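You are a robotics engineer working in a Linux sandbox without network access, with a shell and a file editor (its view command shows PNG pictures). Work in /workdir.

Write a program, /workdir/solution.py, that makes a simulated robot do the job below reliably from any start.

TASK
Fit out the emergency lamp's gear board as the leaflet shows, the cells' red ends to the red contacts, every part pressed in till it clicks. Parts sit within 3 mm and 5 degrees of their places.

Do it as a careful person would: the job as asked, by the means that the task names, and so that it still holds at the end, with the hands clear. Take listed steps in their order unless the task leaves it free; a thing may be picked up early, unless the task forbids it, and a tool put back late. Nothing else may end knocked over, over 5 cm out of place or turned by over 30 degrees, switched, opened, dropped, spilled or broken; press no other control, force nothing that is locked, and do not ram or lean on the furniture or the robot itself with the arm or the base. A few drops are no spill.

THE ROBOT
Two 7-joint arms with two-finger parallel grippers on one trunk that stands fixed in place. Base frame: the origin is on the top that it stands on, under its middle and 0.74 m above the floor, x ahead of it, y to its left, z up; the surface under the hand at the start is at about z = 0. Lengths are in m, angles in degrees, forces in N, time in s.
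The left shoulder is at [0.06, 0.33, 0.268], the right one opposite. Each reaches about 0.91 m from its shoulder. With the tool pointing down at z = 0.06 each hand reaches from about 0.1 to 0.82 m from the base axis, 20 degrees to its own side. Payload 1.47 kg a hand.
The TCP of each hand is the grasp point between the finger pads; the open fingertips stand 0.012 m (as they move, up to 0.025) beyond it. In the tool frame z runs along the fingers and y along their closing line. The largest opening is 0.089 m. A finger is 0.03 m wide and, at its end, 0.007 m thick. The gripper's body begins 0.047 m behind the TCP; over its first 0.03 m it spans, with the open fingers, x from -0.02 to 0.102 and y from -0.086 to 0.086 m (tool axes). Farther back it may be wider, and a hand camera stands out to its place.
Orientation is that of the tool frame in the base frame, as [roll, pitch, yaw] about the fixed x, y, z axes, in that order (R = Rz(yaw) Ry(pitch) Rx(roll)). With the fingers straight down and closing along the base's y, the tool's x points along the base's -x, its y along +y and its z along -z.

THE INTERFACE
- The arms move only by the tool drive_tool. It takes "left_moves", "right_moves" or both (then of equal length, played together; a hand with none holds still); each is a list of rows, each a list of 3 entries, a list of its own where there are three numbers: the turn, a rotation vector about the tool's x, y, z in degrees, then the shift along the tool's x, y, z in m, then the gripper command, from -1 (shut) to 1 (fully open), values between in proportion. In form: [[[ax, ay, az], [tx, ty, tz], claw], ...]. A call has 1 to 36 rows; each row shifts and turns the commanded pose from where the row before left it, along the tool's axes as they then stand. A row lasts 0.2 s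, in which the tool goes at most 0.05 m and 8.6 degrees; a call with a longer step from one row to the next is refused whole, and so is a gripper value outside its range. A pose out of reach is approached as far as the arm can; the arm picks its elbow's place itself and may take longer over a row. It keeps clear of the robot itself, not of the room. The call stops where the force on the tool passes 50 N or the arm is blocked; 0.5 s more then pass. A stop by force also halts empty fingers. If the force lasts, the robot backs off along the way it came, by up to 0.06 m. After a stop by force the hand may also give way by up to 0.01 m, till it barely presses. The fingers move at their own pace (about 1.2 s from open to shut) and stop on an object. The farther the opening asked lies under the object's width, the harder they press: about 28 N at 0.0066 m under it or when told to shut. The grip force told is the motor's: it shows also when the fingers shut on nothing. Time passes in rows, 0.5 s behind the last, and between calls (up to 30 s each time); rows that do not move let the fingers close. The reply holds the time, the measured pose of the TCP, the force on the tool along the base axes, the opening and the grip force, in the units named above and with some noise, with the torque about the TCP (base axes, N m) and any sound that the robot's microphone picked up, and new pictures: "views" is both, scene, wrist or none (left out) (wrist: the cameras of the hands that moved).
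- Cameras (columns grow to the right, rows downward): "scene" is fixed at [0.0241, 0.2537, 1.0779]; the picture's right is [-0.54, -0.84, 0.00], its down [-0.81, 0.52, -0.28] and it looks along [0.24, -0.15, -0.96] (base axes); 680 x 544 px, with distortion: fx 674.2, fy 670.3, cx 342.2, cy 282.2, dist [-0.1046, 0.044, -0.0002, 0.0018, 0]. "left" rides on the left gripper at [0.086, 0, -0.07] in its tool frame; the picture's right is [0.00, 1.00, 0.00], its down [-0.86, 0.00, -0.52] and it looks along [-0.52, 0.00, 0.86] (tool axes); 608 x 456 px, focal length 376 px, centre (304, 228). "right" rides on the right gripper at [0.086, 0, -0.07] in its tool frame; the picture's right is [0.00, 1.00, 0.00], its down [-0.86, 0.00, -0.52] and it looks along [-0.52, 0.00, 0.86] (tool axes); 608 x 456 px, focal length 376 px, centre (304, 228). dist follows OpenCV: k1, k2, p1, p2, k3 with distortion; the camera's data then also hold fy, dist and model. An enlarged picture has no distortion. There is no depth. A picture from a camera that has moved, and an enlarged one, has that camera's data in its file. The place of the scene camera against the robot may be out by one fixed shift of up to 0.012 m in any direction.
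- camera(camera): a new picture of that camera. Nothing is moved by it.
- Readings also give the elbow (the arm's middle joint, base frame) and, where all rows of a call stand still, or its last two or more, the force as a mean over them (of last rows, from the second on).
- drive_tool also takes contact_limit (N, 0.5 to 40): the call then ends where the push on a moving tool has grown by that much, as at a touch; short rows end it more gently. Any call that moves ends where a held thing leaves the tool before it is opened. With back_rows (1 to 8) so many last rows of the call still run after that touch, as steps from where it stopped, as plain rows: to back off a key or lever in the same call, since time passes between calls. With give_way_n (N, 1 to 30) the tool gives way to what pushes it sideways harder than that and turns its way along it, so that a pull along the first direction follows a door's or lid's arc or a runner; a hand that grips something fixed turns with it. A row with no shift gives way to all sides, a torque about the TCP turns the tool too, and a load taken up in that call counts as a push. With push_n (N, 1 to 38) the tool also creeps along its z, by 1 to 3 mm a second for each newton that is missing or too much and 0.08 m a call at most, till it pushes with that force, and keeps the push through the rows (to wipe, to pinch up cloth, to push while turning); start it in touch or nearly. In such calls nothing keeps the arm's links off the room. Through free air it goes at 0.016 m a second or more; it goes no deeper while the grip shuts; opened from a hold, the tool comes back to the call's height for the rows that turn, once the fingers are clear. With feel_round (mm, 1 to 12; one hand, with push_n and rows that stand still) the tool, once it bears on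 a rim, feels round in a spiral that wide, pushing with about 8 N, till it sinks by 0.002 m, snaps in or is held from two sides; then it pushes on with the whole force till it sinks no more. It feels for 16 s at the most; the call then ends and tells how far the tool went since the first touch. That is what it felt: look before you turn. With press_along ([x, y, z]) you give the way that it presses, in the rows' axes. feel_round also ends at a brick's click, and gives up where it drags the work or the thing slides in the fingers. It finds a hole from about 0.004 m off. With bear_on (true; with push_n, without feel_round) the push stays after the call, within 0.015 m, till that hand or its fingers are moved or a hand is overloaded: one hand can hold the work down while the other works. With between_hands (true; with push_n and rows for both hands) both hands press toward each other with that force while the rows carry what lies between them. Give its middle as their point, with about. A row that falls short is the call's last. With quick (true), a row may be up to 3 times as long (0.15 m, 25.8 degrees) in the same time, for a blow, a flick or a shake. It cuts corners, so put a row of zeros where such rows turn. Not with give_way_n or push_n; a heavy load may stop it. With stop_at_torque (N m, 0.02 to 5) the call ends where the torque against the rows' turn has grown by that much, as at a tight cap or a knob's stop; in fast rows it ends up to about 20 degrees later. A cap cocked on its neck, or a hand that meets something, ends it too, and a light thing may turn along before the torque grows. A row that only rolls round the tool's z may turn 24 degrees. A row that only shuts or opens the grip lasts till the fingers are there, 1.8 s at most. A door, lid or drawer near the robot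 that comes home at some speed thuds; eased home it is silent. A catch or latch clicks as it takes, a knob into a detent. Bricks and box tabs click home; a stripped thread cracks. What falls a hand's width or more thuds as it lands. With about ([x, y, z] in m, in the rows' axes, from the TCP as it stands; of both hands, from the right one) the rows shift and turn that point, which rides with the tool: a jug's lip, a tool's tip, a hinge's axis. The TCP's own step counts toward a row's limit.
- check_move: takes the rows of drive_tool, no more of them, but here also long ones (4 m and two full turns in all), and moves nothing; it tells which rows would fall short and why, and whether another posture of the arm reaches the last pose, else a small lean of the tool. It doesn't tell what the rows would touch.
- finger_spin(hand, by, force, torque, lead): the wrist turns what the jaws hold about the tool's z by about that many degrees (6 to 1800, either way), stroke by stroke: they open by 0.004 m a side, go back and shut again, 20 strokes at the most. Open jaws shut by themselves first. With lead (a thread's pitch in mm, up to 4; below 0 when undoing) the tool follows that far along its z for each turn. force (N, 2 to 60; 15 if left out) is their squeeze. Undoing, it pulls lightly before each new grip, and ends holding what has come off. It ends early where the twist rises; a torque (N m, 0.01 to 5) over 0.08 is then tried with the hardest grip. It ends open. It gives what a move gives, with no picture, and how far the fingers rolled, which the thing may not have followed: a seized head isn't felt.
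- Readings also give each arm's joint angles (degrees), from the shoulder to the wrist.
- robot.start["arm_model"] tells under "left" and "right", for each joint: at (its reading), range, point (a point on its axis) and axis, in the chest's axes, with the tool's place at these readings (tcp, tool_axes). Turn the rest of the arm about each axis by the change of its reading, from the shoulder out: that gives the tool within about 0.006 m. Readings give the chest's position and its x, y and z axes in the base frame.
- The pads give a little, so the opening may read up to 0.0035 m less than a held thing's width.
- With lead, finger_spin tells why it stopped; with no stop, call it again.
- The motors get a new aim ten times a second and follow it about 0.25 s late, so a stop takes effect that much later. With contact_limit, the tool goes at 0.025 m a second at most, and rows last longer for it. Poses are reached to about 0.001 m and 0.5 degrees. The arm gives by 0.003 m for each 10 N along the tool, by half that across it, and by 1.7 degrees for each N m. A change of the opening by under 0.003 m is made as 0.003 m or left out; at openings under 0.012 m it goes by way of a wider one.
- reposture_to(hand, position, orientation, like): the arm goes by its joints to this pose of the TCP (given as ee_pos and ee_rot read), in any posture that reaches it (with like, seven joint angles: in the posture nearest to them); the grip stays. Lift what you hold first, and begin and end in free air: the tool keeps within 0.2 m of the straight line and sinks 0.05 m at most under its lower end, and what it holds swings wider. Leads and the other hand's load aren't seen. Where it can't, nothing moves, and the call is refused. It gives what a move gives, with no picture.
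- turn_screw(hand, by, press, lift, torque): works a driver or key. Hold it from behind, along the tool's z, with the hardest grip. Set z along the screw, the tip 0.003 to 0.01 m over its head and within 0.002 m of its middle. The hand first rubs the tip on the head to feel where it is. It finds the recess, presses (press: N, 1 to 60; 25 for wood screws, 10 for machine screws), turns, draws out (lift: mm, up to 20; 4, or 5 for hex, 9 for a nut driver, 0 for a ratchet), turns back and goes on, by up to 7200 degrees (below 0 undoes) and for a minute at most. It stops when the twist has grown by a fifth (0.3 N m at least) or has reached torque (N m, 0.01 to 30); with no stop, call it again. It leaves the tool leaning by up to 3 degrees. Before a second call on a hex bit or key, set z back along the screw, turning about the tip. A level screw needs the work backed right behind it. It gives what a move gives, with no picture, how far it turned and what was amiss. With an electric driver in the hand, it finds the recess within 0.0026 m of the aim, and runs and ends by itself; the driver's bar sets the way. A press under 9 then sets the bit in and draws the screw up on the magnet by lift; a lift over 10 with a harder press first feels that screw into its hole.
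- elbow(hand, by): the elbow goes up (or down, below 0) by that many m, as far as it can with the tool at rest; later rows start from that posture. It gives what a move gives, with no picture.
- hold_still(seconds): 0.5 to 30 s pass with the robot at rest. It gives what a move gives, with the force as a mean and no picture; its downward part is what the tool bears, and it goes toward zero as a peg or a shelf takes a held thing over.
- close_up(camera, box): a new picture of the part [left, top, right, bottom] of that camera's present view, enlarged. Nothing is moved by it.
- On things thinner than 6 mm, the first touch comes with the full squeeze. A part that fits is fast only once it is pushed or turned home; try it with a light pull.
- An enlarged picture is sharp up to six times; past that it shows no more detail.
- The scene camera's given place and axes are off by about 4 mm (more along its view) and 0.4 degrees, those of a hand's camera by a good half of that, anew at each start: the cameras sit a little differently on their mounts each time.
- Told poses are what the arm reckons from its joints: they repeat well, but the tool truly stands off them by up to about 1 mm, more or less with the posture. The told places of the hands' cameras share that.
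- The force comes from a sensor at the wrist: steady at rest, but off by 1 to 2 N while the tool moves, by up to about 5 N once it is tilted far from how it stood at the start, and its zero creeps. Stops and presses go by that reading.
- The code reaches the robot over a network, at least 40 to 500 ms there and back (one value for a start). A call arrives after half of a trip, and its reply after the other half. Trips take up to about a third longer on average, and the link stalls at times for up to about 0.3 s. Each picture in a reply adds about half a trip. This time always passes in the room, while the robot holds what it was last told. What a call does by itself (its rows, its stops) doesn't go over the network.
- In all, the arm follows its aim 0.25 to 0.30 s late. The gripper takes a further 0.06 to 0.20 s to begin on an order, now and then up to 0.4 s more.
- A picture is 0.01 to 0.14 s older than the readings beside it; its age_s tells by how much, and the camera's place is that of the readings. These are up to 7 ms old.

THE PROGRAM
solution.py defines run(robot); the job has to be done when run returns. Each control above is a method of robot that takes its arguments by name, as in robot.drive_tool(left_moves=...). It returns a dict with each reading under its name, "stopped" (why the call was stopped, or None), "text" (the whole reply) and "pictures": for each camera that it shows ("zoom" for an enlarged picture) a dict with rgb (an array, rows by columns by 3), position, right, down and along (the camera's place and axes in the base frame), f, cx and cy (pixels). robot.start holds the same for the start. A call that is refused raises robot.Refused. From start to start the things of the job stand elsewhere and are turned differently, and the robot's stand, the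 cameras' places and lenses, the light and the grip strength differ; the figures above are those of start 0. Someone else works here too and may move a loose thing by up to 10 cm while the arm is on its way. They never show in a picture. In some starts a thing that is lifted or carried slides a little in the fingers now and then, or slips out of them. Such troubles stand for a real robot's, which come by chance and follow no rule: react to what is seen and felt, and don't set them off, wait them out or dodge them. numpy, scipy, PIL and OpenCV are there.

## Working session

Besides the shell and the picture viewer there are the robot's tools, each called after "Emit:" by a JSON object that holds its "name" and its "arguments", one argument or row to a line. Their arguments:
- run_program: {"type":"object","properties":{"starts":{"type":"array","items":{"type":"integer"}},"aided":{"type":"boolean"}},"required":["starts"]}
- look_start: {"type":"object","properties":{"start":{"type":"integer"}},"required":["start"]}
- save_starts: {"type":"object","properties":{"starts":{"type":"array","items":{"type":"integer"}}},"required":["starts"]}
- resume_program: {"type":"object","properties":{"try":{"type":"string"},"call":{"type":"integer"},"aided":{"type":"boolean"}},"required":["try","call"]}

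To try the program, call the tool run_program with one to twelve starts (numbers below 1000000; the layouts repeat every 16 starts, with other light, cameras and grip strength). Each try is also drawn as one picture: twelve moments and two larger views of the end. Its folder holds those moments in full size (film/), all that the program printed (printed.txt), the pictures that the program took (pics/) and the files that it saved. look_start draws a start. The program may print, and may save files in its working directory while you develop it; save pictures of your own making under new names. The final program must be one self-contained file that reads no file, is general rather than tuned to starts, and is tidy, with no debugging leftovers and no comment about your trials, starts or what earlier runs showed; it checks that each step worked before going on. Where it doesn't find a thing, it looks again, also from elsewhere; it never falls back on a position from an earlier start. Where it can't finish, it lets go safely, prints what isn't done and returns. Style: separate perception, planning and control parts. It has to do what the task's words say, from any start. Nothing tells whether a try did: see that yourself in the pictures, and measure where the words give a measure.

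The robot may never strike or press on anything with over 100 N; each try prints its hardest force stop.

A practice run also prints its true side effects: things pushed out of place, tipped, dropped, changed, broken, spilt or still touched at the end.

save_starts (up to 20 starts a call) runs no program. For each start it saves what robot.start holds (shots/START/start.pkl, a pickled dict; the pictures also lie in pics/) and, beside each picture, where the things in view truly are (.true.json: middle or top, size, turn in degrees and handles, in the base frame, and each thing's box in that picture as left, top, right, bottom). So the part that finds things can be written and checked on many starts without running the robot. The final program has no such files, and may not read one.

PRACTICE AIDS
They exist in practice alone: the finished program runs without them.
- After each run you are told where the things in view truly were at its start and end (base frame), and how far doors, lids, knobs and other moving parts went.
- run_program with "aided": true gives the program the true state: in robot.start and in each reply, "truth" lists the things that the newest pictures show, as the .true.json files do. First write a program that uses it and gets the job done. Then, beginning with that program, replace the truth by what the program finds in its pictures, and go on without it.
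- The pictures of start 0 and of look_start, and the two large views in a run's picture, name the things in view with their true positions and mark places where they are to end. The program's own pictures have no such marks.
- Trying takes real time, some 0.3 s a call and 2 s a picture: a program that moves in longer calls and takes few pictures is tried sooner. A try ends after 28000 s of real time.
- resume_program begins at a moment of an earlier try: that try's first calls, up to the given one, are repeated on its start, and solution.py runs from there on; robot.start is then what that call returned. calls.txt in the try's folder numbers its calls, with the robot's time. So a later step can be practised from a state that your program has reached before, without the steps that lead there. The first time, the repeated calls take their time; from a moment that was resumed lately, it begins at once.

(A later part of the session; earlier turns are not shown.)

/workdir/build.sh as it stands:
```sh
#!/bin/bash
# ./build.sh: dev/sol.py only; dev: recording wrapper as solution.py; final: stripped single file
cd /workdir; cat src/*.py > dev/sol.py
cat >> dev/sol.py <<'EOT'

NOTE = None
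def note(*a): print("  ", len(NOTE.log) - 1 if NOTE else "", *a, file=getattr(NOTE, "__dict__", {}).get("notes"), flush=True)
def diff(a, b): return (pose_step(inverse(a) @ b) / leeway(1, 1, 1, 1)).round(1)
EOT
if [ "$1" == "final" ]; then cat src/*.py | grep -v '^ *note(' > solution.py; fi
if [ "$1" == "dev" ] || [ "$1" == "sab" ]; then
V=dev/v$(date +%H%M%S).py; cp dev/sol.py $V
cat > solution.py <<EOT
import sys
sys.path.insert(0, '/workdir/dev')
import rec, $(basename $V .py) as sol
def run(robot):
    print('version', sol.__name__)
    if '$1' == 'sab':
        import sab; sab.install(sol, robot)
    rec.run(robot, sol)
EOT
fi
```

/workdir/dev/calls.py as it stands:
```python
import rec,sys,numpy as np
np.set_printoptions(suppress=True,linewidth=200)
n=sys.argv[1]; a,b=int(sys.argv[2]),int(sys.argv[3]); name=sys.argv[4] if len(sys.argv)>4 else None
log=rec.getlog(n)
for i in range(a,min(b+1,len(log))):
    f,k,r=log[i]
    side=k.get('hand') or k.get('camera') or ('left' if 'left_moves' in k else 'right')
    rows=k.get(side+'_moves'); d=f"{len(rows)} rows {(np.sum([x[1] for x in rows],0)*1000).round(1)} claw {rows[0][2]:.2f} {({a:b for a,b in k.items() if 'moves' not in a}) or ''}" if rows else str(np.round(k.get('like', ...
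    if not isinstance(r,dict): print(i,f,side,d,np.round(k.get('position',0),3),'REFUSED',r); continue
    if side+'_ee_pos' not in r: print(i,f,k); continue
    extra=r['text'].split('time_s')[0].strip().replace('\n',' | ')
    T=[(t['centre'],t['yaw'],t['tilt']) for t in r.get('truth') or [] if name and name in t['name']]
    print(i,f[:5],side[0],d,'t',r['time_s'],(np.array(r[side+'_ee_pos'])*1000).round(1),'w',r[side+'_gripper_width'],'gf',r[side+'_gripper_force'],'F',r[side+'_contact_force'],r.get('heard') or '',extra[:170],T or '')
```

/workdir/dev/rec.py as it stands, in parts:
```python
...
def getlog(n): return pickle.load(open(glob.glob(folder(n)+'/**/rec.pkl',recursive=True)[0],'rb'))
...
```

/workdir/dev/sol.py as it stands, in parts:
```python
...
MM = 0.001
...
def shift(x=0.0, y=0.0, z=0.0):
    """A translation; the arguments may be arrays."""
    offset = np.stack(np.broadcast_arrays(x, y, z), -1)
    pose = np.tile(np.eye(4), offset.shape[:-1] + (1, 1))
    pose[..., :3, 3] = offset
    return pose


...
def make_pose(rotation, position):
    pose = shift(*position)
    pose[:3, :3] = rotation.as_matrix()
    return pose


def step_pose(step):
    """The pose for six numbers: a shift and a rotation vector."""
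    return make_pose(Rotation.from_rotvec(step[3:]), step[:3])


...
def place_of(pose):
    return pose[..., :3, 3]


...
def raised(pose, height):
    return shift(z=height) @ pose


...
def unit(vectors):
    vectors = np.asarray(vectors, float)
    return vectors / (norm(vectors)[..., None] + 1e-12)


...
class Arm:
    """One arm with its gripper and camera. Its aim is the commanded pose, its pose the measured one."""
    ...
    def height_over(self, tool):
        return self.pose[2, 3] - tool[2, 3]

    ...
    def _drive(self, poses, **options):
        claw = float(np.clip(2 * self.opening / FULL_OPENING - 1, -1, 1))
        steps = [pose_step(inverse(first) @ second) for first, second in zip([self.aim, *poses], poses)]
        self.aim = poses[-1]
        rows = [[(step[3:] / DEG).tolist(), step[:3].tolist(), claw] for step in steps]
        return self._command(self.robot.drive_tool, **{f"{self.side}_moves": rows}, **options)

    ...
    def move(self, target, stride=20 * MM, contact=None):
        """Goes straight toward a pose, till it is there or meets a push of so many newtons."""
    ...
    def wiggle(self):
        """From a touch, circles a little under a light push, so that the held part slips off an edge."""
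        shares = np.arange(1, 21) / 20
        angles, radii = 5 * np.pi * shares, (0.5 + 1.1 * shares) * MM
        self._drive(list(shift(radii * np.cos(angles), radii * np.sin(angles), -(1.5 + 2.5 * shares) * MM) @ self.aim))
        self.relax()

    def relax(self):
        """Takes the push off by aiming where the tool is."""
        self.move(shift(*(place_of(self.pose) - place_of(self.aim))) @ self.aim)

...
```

```bash
cd /workdir/dev && python calls.py 27.18 466 486 narrow | cut -c1-330; python - <<'EOF'
import rec,numpy as np
log=rec.getlog('27.18')
for i in (469,472,478,481):
    for t in log[i][2].get('truth') or []:
        print(i,t)
EOF
```

```text
466 repos r [ 21. -43. -23. 158. -24.  62.  94.] t 696.7 [ 333.7 -364.7  181.2] w 0.0159 gf 28.1 F [0.9, 0.1, 0.6]   [([0.335, -0.368, 0.154], -80.0, 21)]
467 repos r [ 27. -13.   9. 143. -10.  48. 103.] t 698.2 [ 388.3 -126.2  161.8] w 0.0159 gf 27.9 F [0.7, -0.3, -0.2]   [([0.393, -0.13, 0.134], -63.0, 24)]
468 repos r [ 32.  17.  41. 127.   4.  33. 112.] t 700.6 [180.5 159.8  96.3] w 0.0159 gf 28.0 F [0.8, -0.1, -0.4]   [([0.176, 0.164, 0.068], -45.0, 1)]
469 drive r 1 rows [-0.  0.  0.] claw -1.00 {'views': 'wrist'} t 702.5 [179.3 160.6  96. ] w 0.0159 gf 27.9 F [0.6, 0.2, -0.1]   [([0.175, 0.165, 0.067], -45.0, 1)]
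470 drive r 1 rows [ -2.5   0.7 -10.7] claw -1.00  t 703.8 [179.5 159.4 107.6] w 0.0159 gf 27.8 F [0.7, 0.1, -0.2]   [([0.175, 0.164, 0.079], -45.0, 1)]
471 drive r 9 rows [11.9  0.1 43.1] claw -1.00 {'contact_limit': 4} t 706.4 [179.7 159.9  61.8] w 0.0159 gf 28.1 F [0.9, 0.1, 0.1]   [([0.175, 0.164, 0.033], -45.0, 1)]
472 close_up {'camera': 'right', 'box': [189, 191, 418, 362]}
473 drive r 1 rows [ 0.8 -0.2  3.2] claw -1.00 {'contact_limit': 6} t 707.7 [179.8 159.9  58.6] w 0.0159 gf 28.0 F [0.8, 0.3, -0.4]   [([0.175, 0.164, 0.03], -45.0, 1)]
474 drive r 5 rows [2.4 0.  8.7] claw -1.00 {'contact_limit': 4} t 709.4 [179.9 159.9  55. ] w 0.0159 gf 27.7 F [1.0, 0.0, -0.1]   [([0.175, 0.164, 0.026], -45.0, 1)]
475 drive r 20 rows [-0.   1.1  4.2] claw -1.00  t 714.1 [179.8 159.9  55. ] w 0.0159 gf 27.7 F [2.5, -3.8, 8.0]   [([0.175, 0.164, 0.026], -45.0, 1)]
476 drive r 1 rows [-0.3 -1.4 -4.1] claw -1.00  t 715.0 [179.8 160.   55. ] w 0.0159 gf 28.1 F [1.6, -2.3, 1.1]   [([0.175, 0.164, 0.026], -45.0, 1)]
477 drive r 3 rows [-13.8  -0.1 -50.4] claw -1.00  t 716.4 [179.3 159.8 108. ] w 0.0159 gf 27.9 F [0.8, 0.1, 0.3]   [([0.175, 0.164, 0.079], -45.0, 1)]
478 drive r 1 rows [-0. -0.  0.] claw -1.00 {'views': 'wrist'} t 717.3 [179.2 159.8 107.6] w 0.0159 gf 27.8 F [0.9, 0.0, 0.1]   [([0.175, 0.164, 0.079], -45.0, 1)]
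479 drive r 1 rows [ 0.5  0.5 -0.2] claw -1.00  t 718.6 [179.2 159.9 107.6] w 0.0159 gf 28.1 F [0.9, -0.3, -0.4]   [([0.175, 0.164, 0.079], -45.0, 1)]
480 drive r 9 rows [11.9  0.1 43.1] claw -1.00 {'contact_limit': 4} t 721.1 [179.5 159.6  62.2] w 0.0159 gf 28.0 F [0.5, 0.3, -0.2]   [([0.175, 0.164, 0.034], -45.0, 1)]
481 close_up {'camera': 'right', 'box': [188, 190, 417, 362]}
482 drive r 1 rows [ 0.5 -0.4  3.3] claw -1.00 {'contact_limit': 6} t 722.5 [179.4 160.5  59.6] w 0.0159 gf 28.3 F [0.9, 0.1, 0.1]   [([0.175, 0.165, 0.031], -45.0, 1)]
483 drive r 5 rows [2.4 0.  8.7] claw -1.00 {'contact_limit': 4} t 724.1 [179.9 160.5  55.2] w 0.0159 gf 27.6 F [1.1, 0.0, 0.3]   [([0.175, 0.165, 0.027], -45.0, 1)]
484 drive r 20 rows [-0.   1.1  4.2] claw -1.00  t 728.8 [179.9 160.3  55. ] w 0.0159 gf 27.7 F [2.3, -5.6, 10.2]   [([0.175, 0.165, 0.027], -45.0, 0)]
485 drive r 1 rows [-0.2 -1.6 -3.9] claw -1.00  t 729.9 [179.9 160.4  55. ] w 0.0159 gf 27.8 F [1.6, -2.6, 1.7]   [([0.175, 0.165, 0.027], -45.0, 0)]
486 drive r 3 rows [-13.9  -0.  -50.4] claw -1.00  t 731.2 [179.7 160.5 107.7] w 0.0159 gf 27.9 F [0.9, 0.1, -0.3]   [([0.175, 0.165, 0.079], -45.0, 1)]
469 {'name': 'gear board', 'centre': [0.214, 0.065, 0.022], 'size': [0.244, 0.136, 0.043], 'yaw': 135.0, 'tilt': 0, 'foot_top_z': [0.0, 0.043]}
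469 {'name': 'charger module', 'centre': [0.175, 0.043, 0.026], 'size': [0.052, 0.024, 0.03], 'yaw': -45.0, 'tilt': 0, 'foot_top_z': [0.011, 0.041]}
469 {'name': 'plug-in relay', 'centre': [0.137, 0.081, 0.026], 'size': [0.02, 0.017, 0.03], 'yaw': -45.0, 'tilt': 0, 'foot_top_z': [0.011, 0.041]}
469 {'name': 'plug-in relay', 'centre': [0.111, 0.106, 0.026], 'size': [0.02, 0.017, 0.03], 'yaw': -45.0, 'tilt': 0, 'foot_top_z': [0.011, 0.041]}
469 {'name': 'mains fuse', 'centre': [0.214, 0.065, 0.023], 'size': [0.032, 0.014, 0.023], 'yaw': -45.0, 'tilt': 0, 'foot_top_z': [0.011, 0.034]}
469 {'name': 'battery fuse', 'centre': [0.179, 0.1, 0.023], 'size': [0.022, 0.014, 0.023], 'yaw': -45.0, 'tilt': 0, 'foot_top_z': [0.011, 0.034]}
469 {'name': 'narrow terminal block', 'centre': [0.175, 0.165, 0.067], 'size': [0.016, 0.016, 0.022], 'yaw': -45.0, 'tilt': 1, 'foot_top_z': [0.056, 0.079]}
469 {'name': 'medium terminal block', 'centre': [0.243, 0.097, 0.022], 'size': [0.024, 0.016, 0.022], 'yaw': -45.0, 'tilt': 0, 'foot_top_z': [0.011, 0.033]}
469 {'name': 'wide terminal block', 'centre': [0.208, 0.131, 0.022], 'size': [0.032, 0.016, 0.022], 'yaw': -45.0, 'tilt': 0, 'foot_top_z': [0.011, 0.033]}
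469 {'name': 'battery cell', 'centre': [0.267, 0.012, 0.024], 'size': [0.065, 0.018, 0.018], 'yaw': 135.0, 'tilt': 7, 'foot_top_z': [0.014, 0.034]}
469 {'name': 'battery cell', 'centre': [0.245, -0.01, 0.024], 'size': [0.065, 0.018, 0.018], 'yaw': 135.0, 'tilt': 162, 'foot_top_z': [0.013, 0.036]}
469 {'name': 'battery cell', 'centre': [0.289, 0.034, 0.024], 'size': [0.065, 0.018, 0.018], 'yaw': 135.0, 'tilt': 0, 'foot_top_z': [0.015, 0.033]}
469 {'name': 'cell clamp bar', 'centre': [0.267, 0.012, 0.038], 'size': [0.016, 0.128, 0.009], 'yaw': -45.0, 'tilt': 0, 'foot_top_z': [0.034, 0.043]}
469 {'name': 'test button cap', 'centre': [0.145, 0.133, 0.024], 'size': [0.016, 0.016, 0.014], 'yaw': -59.0, 'tilt': 0, 'foot_top_z': [0.018, 0.031]}
469 {'name': 'cell rack', 'centre': [0.322, 0.312, 0.005], 'size': [0.09, 0.15, 0.01], 'yaw': -93.0, 'tilt': 0, 'foot_top_z': [0.0, 0.01]}
472 {'name': 'gear board', 'centre': [0.214, 0.065, 0.022], 'size': [0.244, 0.136, 0.043], 'yaw': 135.0, 'tilt': 0, 'foot_top_z': [0.0, 0.043]}
472 {'name': 'charger module', 'centre': [0.175, 0.043, 0.026], 'size': [0.052, 0.024, 0.03], 'yaw': -45.0, 'tilt': 0, 'foot_top_z': [0.011, 0.041]}
472 {'name': 'plug-in relay', 'centre': [0.137, 0.081, 0.026], 'size': [0.02, 0.017, 0.03], 'yaw': -45.0, 'tilt': 0, 'foot_top_z': [0.011, 0.041]}
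472 {'name': 'plug-in relay', 'centre': [0.111, 0.106, 0.026], 'size': [0.02, 0.017, 0.03], 'yaw': -45.0, 'tilt': 0, 'foot_top_z': [0.011, 0.041]}
472 {'name': 'mains fuse', 'centre': [0.214, 0.065, 0.023], 'size': [0.032, 0.014, 0.023], 'yaw': -45.0, 'tilt': 0, 'foot_top_z': [0.011, 0.034]}
472 {'name': 'battery fuse', 'centre': [0.179, 0.1, 0.023], 'size': [0.022, 0.014, 0.023], 'yaw': -45.0, 'tilt': 0, 'foot_top_z': [0.011, 0.034]}
472 {'name': 'narrow terminal block', 'centre': [0.175, 0.164, 0.033], 'size': [0.016, 0.016, 0.022], 'yaw': -45.0, 'tilt': 1, 'foot_top_z': [0.022, 0.044]}
472 {'name': 'medium terminal block', 'centre': [0.243, 0.097, 0.022], 'size': [0.024, 0.016, 0.022], 'yaw': -45.0, 'tilt': 0, 'foot_top_z': [0.011, 0.033]}
472 {'name': 'wide terminal block', 'centre': [0.208, 0.131, 0.022], 'size': [0.032, 0.016, 0.022], 'yaw': -45.0, 'tilt': 0, 'foot_top_z': [0.011, 0.033]}
472 {'name': 'battery cell', 'centre': [0.267, 0.012, 0.024], 'size': [0.065, 0.018, 0.018], 'yaw': 135.0, 'tilt': 7, 'foot_top_z': [0.014, 0.034]}
472 {'name': 'battery cell', 'centre': [0.245, -0.01, 0.024], 'size': [0.065, 0.018, 0.018], 'yaw': 135.0, 'tilt': 162, 'foot_top_z': [0.013, 0.036]}
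472 {'name': 'battery cell', 'centre': [0.289, 0.034, 0.024], 'size': [0.065, 0.018, 0.018], 'yaw': 135.0, 'tilt': 0, 'foot_top_z': [0.015, 0.033]}
472 {'name': 'cell clamp bar', 'centre': [0.267, 0.012, 0.038], 'size': [0.016, 0.128, 0.009], 'yaw': -45.0, 'tilt': 0, 'foot_top_z': [0.034, 0.043]}
472 {'name': 'test button cap', 'centre': [0.145, 0.133, 0.024], 'size': [0.016, 0.016, 0.014], 'yaw': -59.0, 'tilt': 0, 'foot_top_z': [0.018, 0.031]}
472 {'name': 'cell rack', 'centre': [0.322, 0.312, 0.005], 'size': [0.09, 0.15, 0.01], 'yaw': -93.0, 'tilt': 0, 'foot_top_z': [0.0, 0.01]}
478 {'name': 'gear board', 'centre': [0.214, 0.065, 0.022], 'size': [0.244, 0.136, 0.043], 'yaw': 135.0, 'tilt': 0, 'foot_top_z': [0.0, 0.043]}
478 {'name': 'charger module', 'centre': [0.175, 0.043, 0.026], 'size': [0.052, 0.024, 0.03], 'yaw': -45.0, 'tilt': 0, 'foot_top_z': [0.011, 0.041]}
478 {'name': 'plug-in relay', 'centre': [0.137, 0.081, 0.026], 'size': [0.02, 0.017, 0.03], 'yaw': -45.0, 'tilt': 0, 'foot_top_z': [0.011, 0.041]}
478 {'name': 'plug-in relay', 'centre': [0.111, 0.106, 0.026], 'size': [0.02, 0.017, 0.03], 'yaw': -45.0, 'tilt': 0, 'foot_top_z': [0.011, 0.041]}
478 {'name': 'mains fuse', 'centre': [0.214, 0.065, 0.023], 'size': [0.032, 0.014, 0.023], 'yaw': -45.0, 'tilt': 0, 'foot_top_z': [0.011, 0.034]}
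478 {'name': 'battery fuse', 'centre': [0.179, 0.1, 0.023], 'size': [0.022, 0.014, 0.023], 'yaw': -45.0, 'tilt': 0, 'foot_top_z': [0.011, 0.034]}
478 {'name': 'narrow terminal block', 'centre': [0.175, 0.164, 0.079], 'size': [0.016, 0.016, 0.022], 'yaw': -45.0, 'tilt': 1, 'foot_top_z': [0.068, 0.09]}
478 {'name': 'medium terminal block', 'centre': [0.243, 0.097, 0.022], 'size': [0.024, 0.016, 0.022], 'yaw': -45.0, 'tilt': 0, 'foot_top_z': [0.011, 0.033]}
478 {'name': 'wide terminal block', 'centre': [0.208, 0.131, 0.022], 'size': [0.032, 0.016, 0.022], 'yaw': -45.0, 'tilt': 0, 'foot_top_z': [0.011, 0.033]}
478 {'name': 'battery cell', 'centre': [0.267, 0.012, 0.024], 'size': [0.065, 0.018, 0.018], 'yaw': 135.0, 'tilt': 7, 'foot_top_z': [0.014, 0.034]}
478 {'name': 'battery cell', 'centre': [0.245, -0.01, 0.024], 'size': [0.065, 0.018, 0.018], 'yaw': 135.0, 'tilt': 162, 'foot_top_z': [0.013, 0.036]}
478 {'name': 'battery cell', 'centre': [0.289, 0.034, 0.024], 'size': [0.065, 0.018, 0.018], 'yaw': 135.0, 'tilt': 0, 'foot_top_z': [0.015, 0.033]}
478 {'name': 'cell clamp bar', 'centre': [0.267, 0.012, 0.038], 'size': [0.016, 0.128, 0.009], 'yaw': -45.0, 'tilt': 0, 'foot_top_z': [0.034, 0.043]}
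478 {'name': 'test button cap', 'centre': [0.145, 0.133, 0.024], 'size': [0.016, 0.016, 0.014], 'yaw': -59.0, 'tilt': 0, 'foot_top_z': [0.018, 0.031]}
478 {'name': 'cell rack', 'centre': [0.322, 0.312, 0.005], 'size': [0.09, 0.15, 0.01], 'yaw': -93.0, 'tilt': 0, 'foot_top_z': [0.0, 0.01]}
481 {'name': 'gear board', 'centre': [0.214, 0.065, 0.022], 'size': [0.244, 0.136, 0.043], 'yaw': 135.0, 'tilt': 0, 'foot_top_z': [0.0, 0.043]}
481 {'name': 'charger module', 'centre': [0.175, 0.043, 0.026], 'size': [0.052, 0.024, 0.03], 'yaw': -45.0, 'tilt': 0, 'foot_top_z': [0.011, 0.041]}
481 {'name': 'plug-in relay', 'centre': [0.137, 0.081, 0.026], 'size': [0.02, 0.017, 0.03], 'yaw': -45.0, 'tilt': 0, 'foot_top_z': [0.011, 0.041]}
481 {'name': 'plug-in relay', 'centre': [0.111, 0.106, 0.026], 'size': [0.02, 0.017, 0.03], 'yaw': -45.0, 'tilt': 0, 'foot_top_z': [0.011, 0.041]}
481 {'name': 'mains fuse', 'centre': [0.214, 0.065, 0.023], 'size': [0.032, 0.014, 0.023], 'yaw': -45.0, 'tilt': 0, 'foot_top_z': [0.011, 0.034]}
481 {'name': 'battery fuse', 'centre': [0.179, 0.1, 0.023], 'size': [0.022, 0.014, 0.023], 'yaw': -45.0, 'tilt': 0, 'foot_top_z': [0.011, 0.034]}
481 {'name': 'narrow terminal block', 'centre': [0.175, 0.164, 0.034], 'size': [0.016, 0.016, 0.022], 'yaw': -45.0, 'tilt': 1, 'foot_top_z': [0.023, 0.045]}
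481 {'name': 'medium terminal block', 'centre': [0.243, 0.097, 0.022], 'size': [0.024, 0.016, 0.022], 'yaw': -45.0, 'tilt': 0, 'foot_top_z': [0.011, 0.033]}
481 {'name': 'wide terminal block', 'centre': [0.208, 0.131, 0.022], 'size': [0.032, 0.016, 0.022], 'yaw': -45.0, 'tilt': 0, 'foot_top_z': [0.011, 0.033]}
481 {'name': 'battery cell', 'centre': [0.267, 0.012, 0.024], 'size': [0.065, 0.018, 0.018], 'yaw': 135.0, 'tilt': 7, 'foot_top_z': [0.014, 0.034]}
481 {'name': 'battery cell', 'centre': [0.245, -0.01, 0.024], 'size': [0.065, 0.018, 0.018], 'yaw': 135.0, 'tilt': 162, 'foot_top_z': [0.013, 0.036]}
481 {'name': 'battery cell', 'centre': [0.289, 0.034, 0.024], 'size': [0.065, 0.018, 0.018], 'yaw': 135.0, 'tilt': 0, 'foot_top_z': [0.015, 0.033]}
481 {'name': 'cell clamp bar', 'centre': [0.267, 0.012, 0.038], 'size': [0.016, 0.128, 0.009], 'yaw': -45.0, 'tilt': 0, 'foot_top_z': [0.034, 0.043]}
481 {'name': 'test button cap', 'centre': [0.145, 0.133, 0.024], 'size': [0.016, 0.016, 0.014], 'yaw': -59.0, 'tilt': 0, 'foot_top_z': [0.018, 0.031]}
481 {'name': 'cell rack', 'centre': [0.322, 0.312, 0.005], 'size': [0.09, 0.15, 0.01], 'yaw': -93.0, 'tilt': 0, 'foot_top_z': [0.0, 0.01]}
```

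```bash
cd /workdir && ./build.sh && cp dev/sol.py dev/vexp.py && cat > solution.py <<'EOF'
import sys
sys.path.insert(0, '/workdir/dev')
import rec, vexp as S, numpy as np
from vexp import *
class R:
    def __init__(s,robot,start): s.r=robot; s.start=start; s.Refused=robot.Refused
    def __getattr__(s,n): return getattr(s.r,n)
def run(robot):
    S.note=lambda *a: None
    st=dict(rec.getlog('27.18')[0][2]); st.update({k:v for k,v in robot.start.items() if k!='pictures'})
    arm=Arm(R(robot,st),'right'); arm.opening=0.0
    home=raised(arm.pose,-(0.0618-0.0503))
    inward=unit((arm.chain.shoulder-place_of(home))*[1,1,0])
    def h(): return round(arm.height_over(home)/MM,1)
    def off(): return ((place_of(arm.pose)-place_of(home))[:2]/MM).round(1)
    def down(): arm.move(raised(arm.aim,-arm.height_over(home)),stride=2*MM,contact=4)
    def turn_(radius,depth,comp):
        a=np.arange(11)*np.pi/4
        c=inward*comp*depth
        arm._drive(list(shift(radius*np.cos(a)+c[0],radius*np.sin(a)+c[1],-depth)@arm.aim)+[shift(c[0],c[1],-depth)@arm.aim]); arm.relax()
    def B(depth,comp):
        def f():
            out=[]
            for r in (1.8,2.6,3.4):
                if h()>2.8: turn_(r*MM,depth*MM,comp); out.append(h())
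            return out
        return f
    def A(): arm.wiggle(); return [h()]
    def D():
        arm._drive([arm.aim]*3,push_n=8,feel_round=3,press_along=(-arm.aim[2,:3]).tolist()); arm.aim=arm.pose; return [h()]
    for name,f in (('B2.5c',B(2.5,0.4)),('B1.5c',B(1.5,0.4)),('A',A),('B2.5',B(2.5,0)),('D',D)):
        for b in (1.0,2.0):
            for k in range(4):
                a=np.pi/4+k*np.pi/2
                aim=shift(b*MM*np.cos(a),b*MM*np.sin(a))@home
                arm.move(raised(arm.aim,12*MM-arm.height_over(home))); arm.move(raised(aim,22*MM)); arm.move(raised(aim,9*MM)); down()
                s=f'{name} {b} {k} touch {h()} {off()}'
                if h()>2.8:
                    s+=f' -> {f()} {off()}'
                    if 2.8<h()<4: down(); s+=f' on {h()}'
                if h()<2.8: s+=' IN'
                print(s)
    arm.move(raised(arm.aim,30*MM))
EOF
```

```text
(no output)
```

Emit:
{"name": "resume_program", "arguments": {
  "try": "027_start18",
  "call": 471,
  "aided": true
}}

```text
start 18: the program ran to its end; ended at 1108 s after 263 calls; force stops 0; side effects: gear term2 is still touched; picture: runs/028_start18/film.png
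truly, at the start (base frame, m): gear board middle [0.214, 0.065, 0.022], turned 135.0 degrees; charger module middle [0.355, -0.317, 0.019], turned -82.0 degrees; plug-in relay middle [0.338, -0.203, 0.019], turned -81.0 degrees; plug-in relay middle [0.289, -0.351, 0.019], turned -83.0 degrees; mains fuse middle [0.272, -0.218, 0.016], turned -79.0 degrees; battery fuse middle [0.215, -0.299, 0.016], turned -85.0 degrees; narrow terminal block middle [0.222, -0.363, 0.015], turned -78.0 degrees; medium terminal block middle [0.28, -0.286, 0.015], turned -86.0 degrees; wide terminal block middle [0.203, -0.228, 0.015], turned -77.0 degrees; battery cell middle [0.434, 0.069, 0.009], turned -62.0 degrees; battery cell middle [0.483, 0.322, 0.009], turned 75.0 degrees; battery cell middle [0.459, 0.202, 0.009], turned 133.0 degrees; cell clamp bar middle [0.241, 0.524, 0.005], turned 53.0 degrees; test button cap middle [0.308, 0.41, 0.007], turned 15.0 degrees; leaflet middle [0.607, -0.009, 0.133], turned -92.0 degrees; cell rack middle [0.322, 0.312, 0.005], turned -93.0 degrees
truly, at the end (base frame, m): gear board middle [0.211, 0.054, 0.022], turned 139.0 degrees; charger module middle [0.174, 0.03, 0.026], turned -41.0 degrees; plug-in relay middle [0.133, 0.066, 0.026], turned -41.0 degrees; plug-in relay middle [0.106, 0.089, 0.026], turned -41.0 degrees; mains fuse middle [0.211, 0.054, 0.023], turned -41.0 degrees; battery fuse middle [0.174, 0.087, 0.023], turned -41.0 degrees; narrow terminal block middle [0.181, 0.161, 0.052], turned -45.0 degrees; medium terminal block middle [0.238, 0.088, 0.022], turned -41.0 degrees; wide terminal block middle [0.201, 0.12, 0.022], turned -41.0 degrees; battery cell middle [0.268, 0.005, 0.024], turned 138.0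 degrees; battery cell middle [0.247, -0.019, 0.024], turned 138.0 degrees; battery cell middle [0.288, 0.028, 0.024], turned 138.0 degrees; cell clamp bar middle [0.268, 0.005, 0.038], turned -41.0 degrees; test button cap middle [0.138, 0.118, 0.024], turned -55.0 degrees; cell rack middle [0.322, 0.312, 0.005], turned -93.0 degrees; leaflet middle [0.607, -0.009, 0.133], turned -92.0 degrees
IN
B2.5c 1.0 2 touch 1.2 [ 0.  -0.7] IN
B2.5c 1.0 3 touch 4.5 [ 0.8 -0.8] -> [np.float64(2.5)] [ 0.5 -1.3] IN
B2.5c 2.0 0 touch 5.7 [1.3 0.7] -> [np.float64(3.1), np.float64(1.3)] [ 0.1 -1.7] IN
B2.5c 2.0 1 touch 5.8 [-1.2  1.5] -> [np.float64(2.7)] [ 0.1 -1. ] IN
B2.5c 2.0 2 touch 4.1 [-0.8 -1.6] -> [np.float64(1.9)] [-1.3 -2.8] IN
B2.5c 2.0 3 touch 6.1 [ 2.  -2.4] -> [np.float64(4.8), np.float64(2.5)] [-1.5 -3.4] IN
B1.5c 1.0 0 touch 6.1 [1.6 0.2] -> [np.float64(6.1), np.float64(5.3), np.float64(3.9)] [-0.1 -4.2] on 1.3 IN
B1.5c 1.0 1 touch 6.0 [-0.3  0.3] -> [np.float64(4.5), np.float64(4.7), np.float64(3.4)] [ 0.1 -5.4] on 1.1 IN
B1.5c 1.0 2 touch 6.2 [-0.1 -1.5] -> [np.float64(3.3), np.float64(2.2)] [ 0.2 -6.3] IN
B1.5c 1.0 3 touch 5.9 [ 1.4 -1.7] -> [np.float64(4.3), np.float64(3.0), np.float64(1.3)] [ 0.3 -7.9] IN
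B1.5c 2.0 0 touch 6.2 [2.5 0.4] -> [np.float64(6.1), np.float64(5.9), np.float64(5.7)] [ 4.6 -3.3]
B1.5c 2.0 1 touch 5.9 [-0.6  0.7] -> [np.float64(5.8), np.float64(5.8), np.float64(5.4)] [ 1.8 -6.2]
B1.5c 2.0 2 touch 5.8 [ 0.3 -2.4] -> [np.float64(5.7), np.float64(4.9), np.float64(4.8)] [ 2.3 -7.2]
B1.5c 2.0 3 touch 5.7 [ 2.3 -2.2] -> [np.float64(5.7), np.float64(4.7), np.float64(4.9)] [ 2.1 -7.8]
A 1.0 0 touch 5.8 [ 1.4 -0.3] -> [np.float64(5.8)] [4.1 0.7]
A 1.0 1 touch 5.6 [0.6 0.4] -> [np.float64(5.9)] [2.4 0.4]
A 1.0 2 touch 5.9 [ 0.6 -1.2] -> [np.float64(5.8)] [ 2.8 -0.5]
A 1.0 3 touch 5.6 [ 2.6 -1.7] -> [np.float64(5.8)] [ 4.5 -0.8]
A 2.0 0 touch 5.7 [3.  0.9] -> [np.float64(5.9)] [6.6 2.9]
A 2.0 1 touch 5.7 [0.7 1.9] -> [np.float64(5.8)] [3.5 3.2]
A 2.0 2 touch 5.9 [ 1.4 -1. ] -> [np.float64(5.6)] [3.5 0.6]
A 2.0 3 touch 5.7 [ 4.6 -0.9] -> [np.float64(5.5)] [8.3 1. ]
B2.5 1.0 0 touch 5.7 [3.9 1.2] -> [np.float64(5.7), np.float64(3.8), np.float64(0.8)] [13.3  4. ] IN
B2.5 1.0 1 touch 5.8 [2.4 1.2] -> [np.float64(5.3), np.float64(2.8)] [8.1 3.1]
B2.5 1.0 2 touch 5.8 [ 2.  -0.5] -> [np.float64(5.4), np.float64(2.6)] [7.8 0.4] IN
B2.5 1.0 3 touch 5.7 [ 4.  -0.1] -> [np.float64(2.8)] [ 6.9 -0.1]
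B2.5 2.0 0 touch -0.3 [4.7 1.2] IN
B2.5 2.0 1 touch -0.2 [2.1 1.4] IN
B2.5 2.0 2 touch 5.6 [ 2.1 -1.9] -> [np.float64(3.2), np.float64(0.7)] [ 8.8 -1.9] IN
B2.5 2.0 3 touch 0.0 [ 4.9 -1.6] IN
D 1.0 0 touch -0.1 [4.  0.1] IN
D 1.0 1 touch 0.1 [2.7 0.3] IN
D 1.0 2 touch 0.0 [ 2.9 -1.5] IN
D 1.0 3 touch 0.9 [ 4.7 -1.3] IN
D 2.0 0 touch 0.6 [5.2 0.1] IN
D 2.0 1 touch 0.3 [2.5 0.2] IN
D 2.0 2 touch 2.1 [ 2.6 -1.5] IN
D 2.0 3 touch 2.0 [ 5.3 -2.1] IN
```

```bash
cd /workdir/dev && head -8 ../runs/028_start18/printed.txt; cat > _a.py <<'EOF'
import rec,glob,numpy as np,re
from sol import *
np.set_printoptions(suppress=True,linewidth=200,precision=2)
rows=[]; shown=0
for run in ['27.7','27.16','27.24','27.25','27.30','27.18','27.19','27.20','27.28','27.31','27.5','27.6']:
    log=rec.getlog(run); aim={}; dev={}
    def pose(r,s): return make_pose(Rotation.from_euler("xyz", r[s+"_ee_rot"], degrees=True), r[s+"_ee_pos"])
    for i,(f,k,r) in enumerate(log):
        if not isinstance(r,dict): continue
        if f=='reposture_to':
            aim[k['hand']]=make_pose(Rotation.from_euler("xyz", k['orientation'], degrees=True), k['position'])
        if f=='drive_tool':
            s='left' if 'left_moves' in k else 'right'
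            if aim.get(s) is None: continue
            a0=a=aim[s]
            for rot,tr,c in k[s+'_moves']: a=a@step_pose(np.r_[tr,np.radians(rot)])
            p=pose(r,s)
            if r['stopped']:
                if shown<1 and "row's line" in r['stopped']: print(r['stopped']); shown+=1
                line=place_of(a)-place_of(a0); sh=np.clip((place_of(p)-place_of(a0))@line/(line@line+1e-12),0,1)
                a=shift(*(line*sh))@a0
            aim[s]=a; dev[i]=(place_of(p)-place_of(a))/MM
            if i>=3 and log[i-2][0]=='close_up' and log[i-1][1].get('contact_limit')==6 and k.get('contact_limit')==4 and i-3 in dev:
                rows.append(np.r_[dev[i-3][:2],dev[i-1][:2],dev[i][:2],np.sum([x[1] for x in k[s+'_moves']],0)[2]])
rows=np.array(rows); print(len(rows))
for name,c in (('hover',rows[:,0:2]),('mid',rows[:,2:4])):
    t=rows[:,4:6]; print(name,'rms',np.sqrt((c**2).mean()),'touch rms',np.sqrt((t**2).mean()),'slope',(c*t).sum()/(c*c).sum(),'resid',np.sqrt(((t-c)**2).mean()), np.median(np.abs(t)),np.median(np.abs(t-c)))
print(rows[::6])
EOF
python _a.py
```

```text
B2.5c 1.0 0 touch 4.8 [0.9 0.5] -> [np.float64(2.5)] [ 0.6 -0.3] IN
B2.5c 1.0 1 touch 4.4 [0.1 0.1] -> [np.float64(2.6)] [-0.3 -0.5] IN
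B2.5c 1.0 2 touch 1.2 [ 0.  -0.7] IN
B2.5c 1.0 3 touch 4.5 [ 0.8 -0.8] -> [np.float64(2.5)] [ 0.5 -1.3] IN
B2.5c 2.0 0 touch 5.7 [1.3 0.7] -> [np.float64(3.1), np.float64(1.3)] [ 0.1 -1.7] IN
B2.5c 2.0 1 touch 5.8 [-1.2  1.5] -> [np.float64(2.7)] [ 0.1 -1. ] IN
B2.5c 2.0 2 touch 4.1 [-0.8 -1.6] -> [np.float64(1.9)] [-1.3 -2.8] IN
B2.5c 2.0 3 touch 6.1 [ 2.  -2.4] -> [np.float64(4.8), np.float64(2.5)] [-1.5 -3.4] IN
stopped in row 4 (right hand): the force on the tool changed by as much as was asked; the commanded pose now lies on the row's line, as far along as the tool got
113
hover rms 0.34845662582017767 touch rms 0.3613779890107497 slope 0.3890430460309808 resid 0.39691218918885546 0.2420713765740115 0.2886966157814308
mid rms 0.37686073097285505 touch rms 0.3613779890107497 slope 0.5153323120207767 resid 0.3553011934304229 0.2420713765740115 0.25000000000005573
[[-0.43 -0.1  -0.33 -0.35 -0.03  0.05  0.01]
 [-0.24  0.46 -0.61  0.26  0.09  0.46  0.01]
 [-0.02 -0.56  0.2  -0.67  0.5  -0.57  0.01]
 [ 0.24  0.29  0.47 -0.18  0.27 -0.08  0.01]
 [-0.57 -0.23  0.12  0.25  0.22  0.15  0.01]
 [-0.16  0.29 -0.49  0.34 -0.29  0.64  0.01]
 [-0.34  0.62 -0.12  0.06 -0.12 -0.24  0.01]
 [-0.17 -0.3  -0.03 -0.28  0.17 -0.68  0.01]
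 [ 1.11 -0.03  0.91  1.07  1.21 -0.03  0.01]
 [-0.1   0.37 -0.25  0.38 -0.15  0.48  0.01]
 [-0.26 -0.16  0.1   0.24  0.4   0.14  0.01]
 [-0.11 -0.84 -0.14 -0.41 -0.14 -0.31  0.01]
 [-0.2  -0.54  0.06 -0.45  0.16 -0.25  0.01]
 [-0.02  0.56 -0.04  0.39  0.06  0.39  0.01]
 [-0.04  0.06 -0.25  0.15  0.05  0.45  0.01]
 [-0.26  0.24 -0.01  0.34  0.09  0.24  0.01]
 [ 0.02  0.28  0.3   0.58  0.1  -0.32  0.01]
 [ 0.    0.88  0.26  0.69 -0.14 -0.31  0.01]
 [-0.44 -0.38 -0.01 -0.41  0.29 -0.61  0.01]]
```

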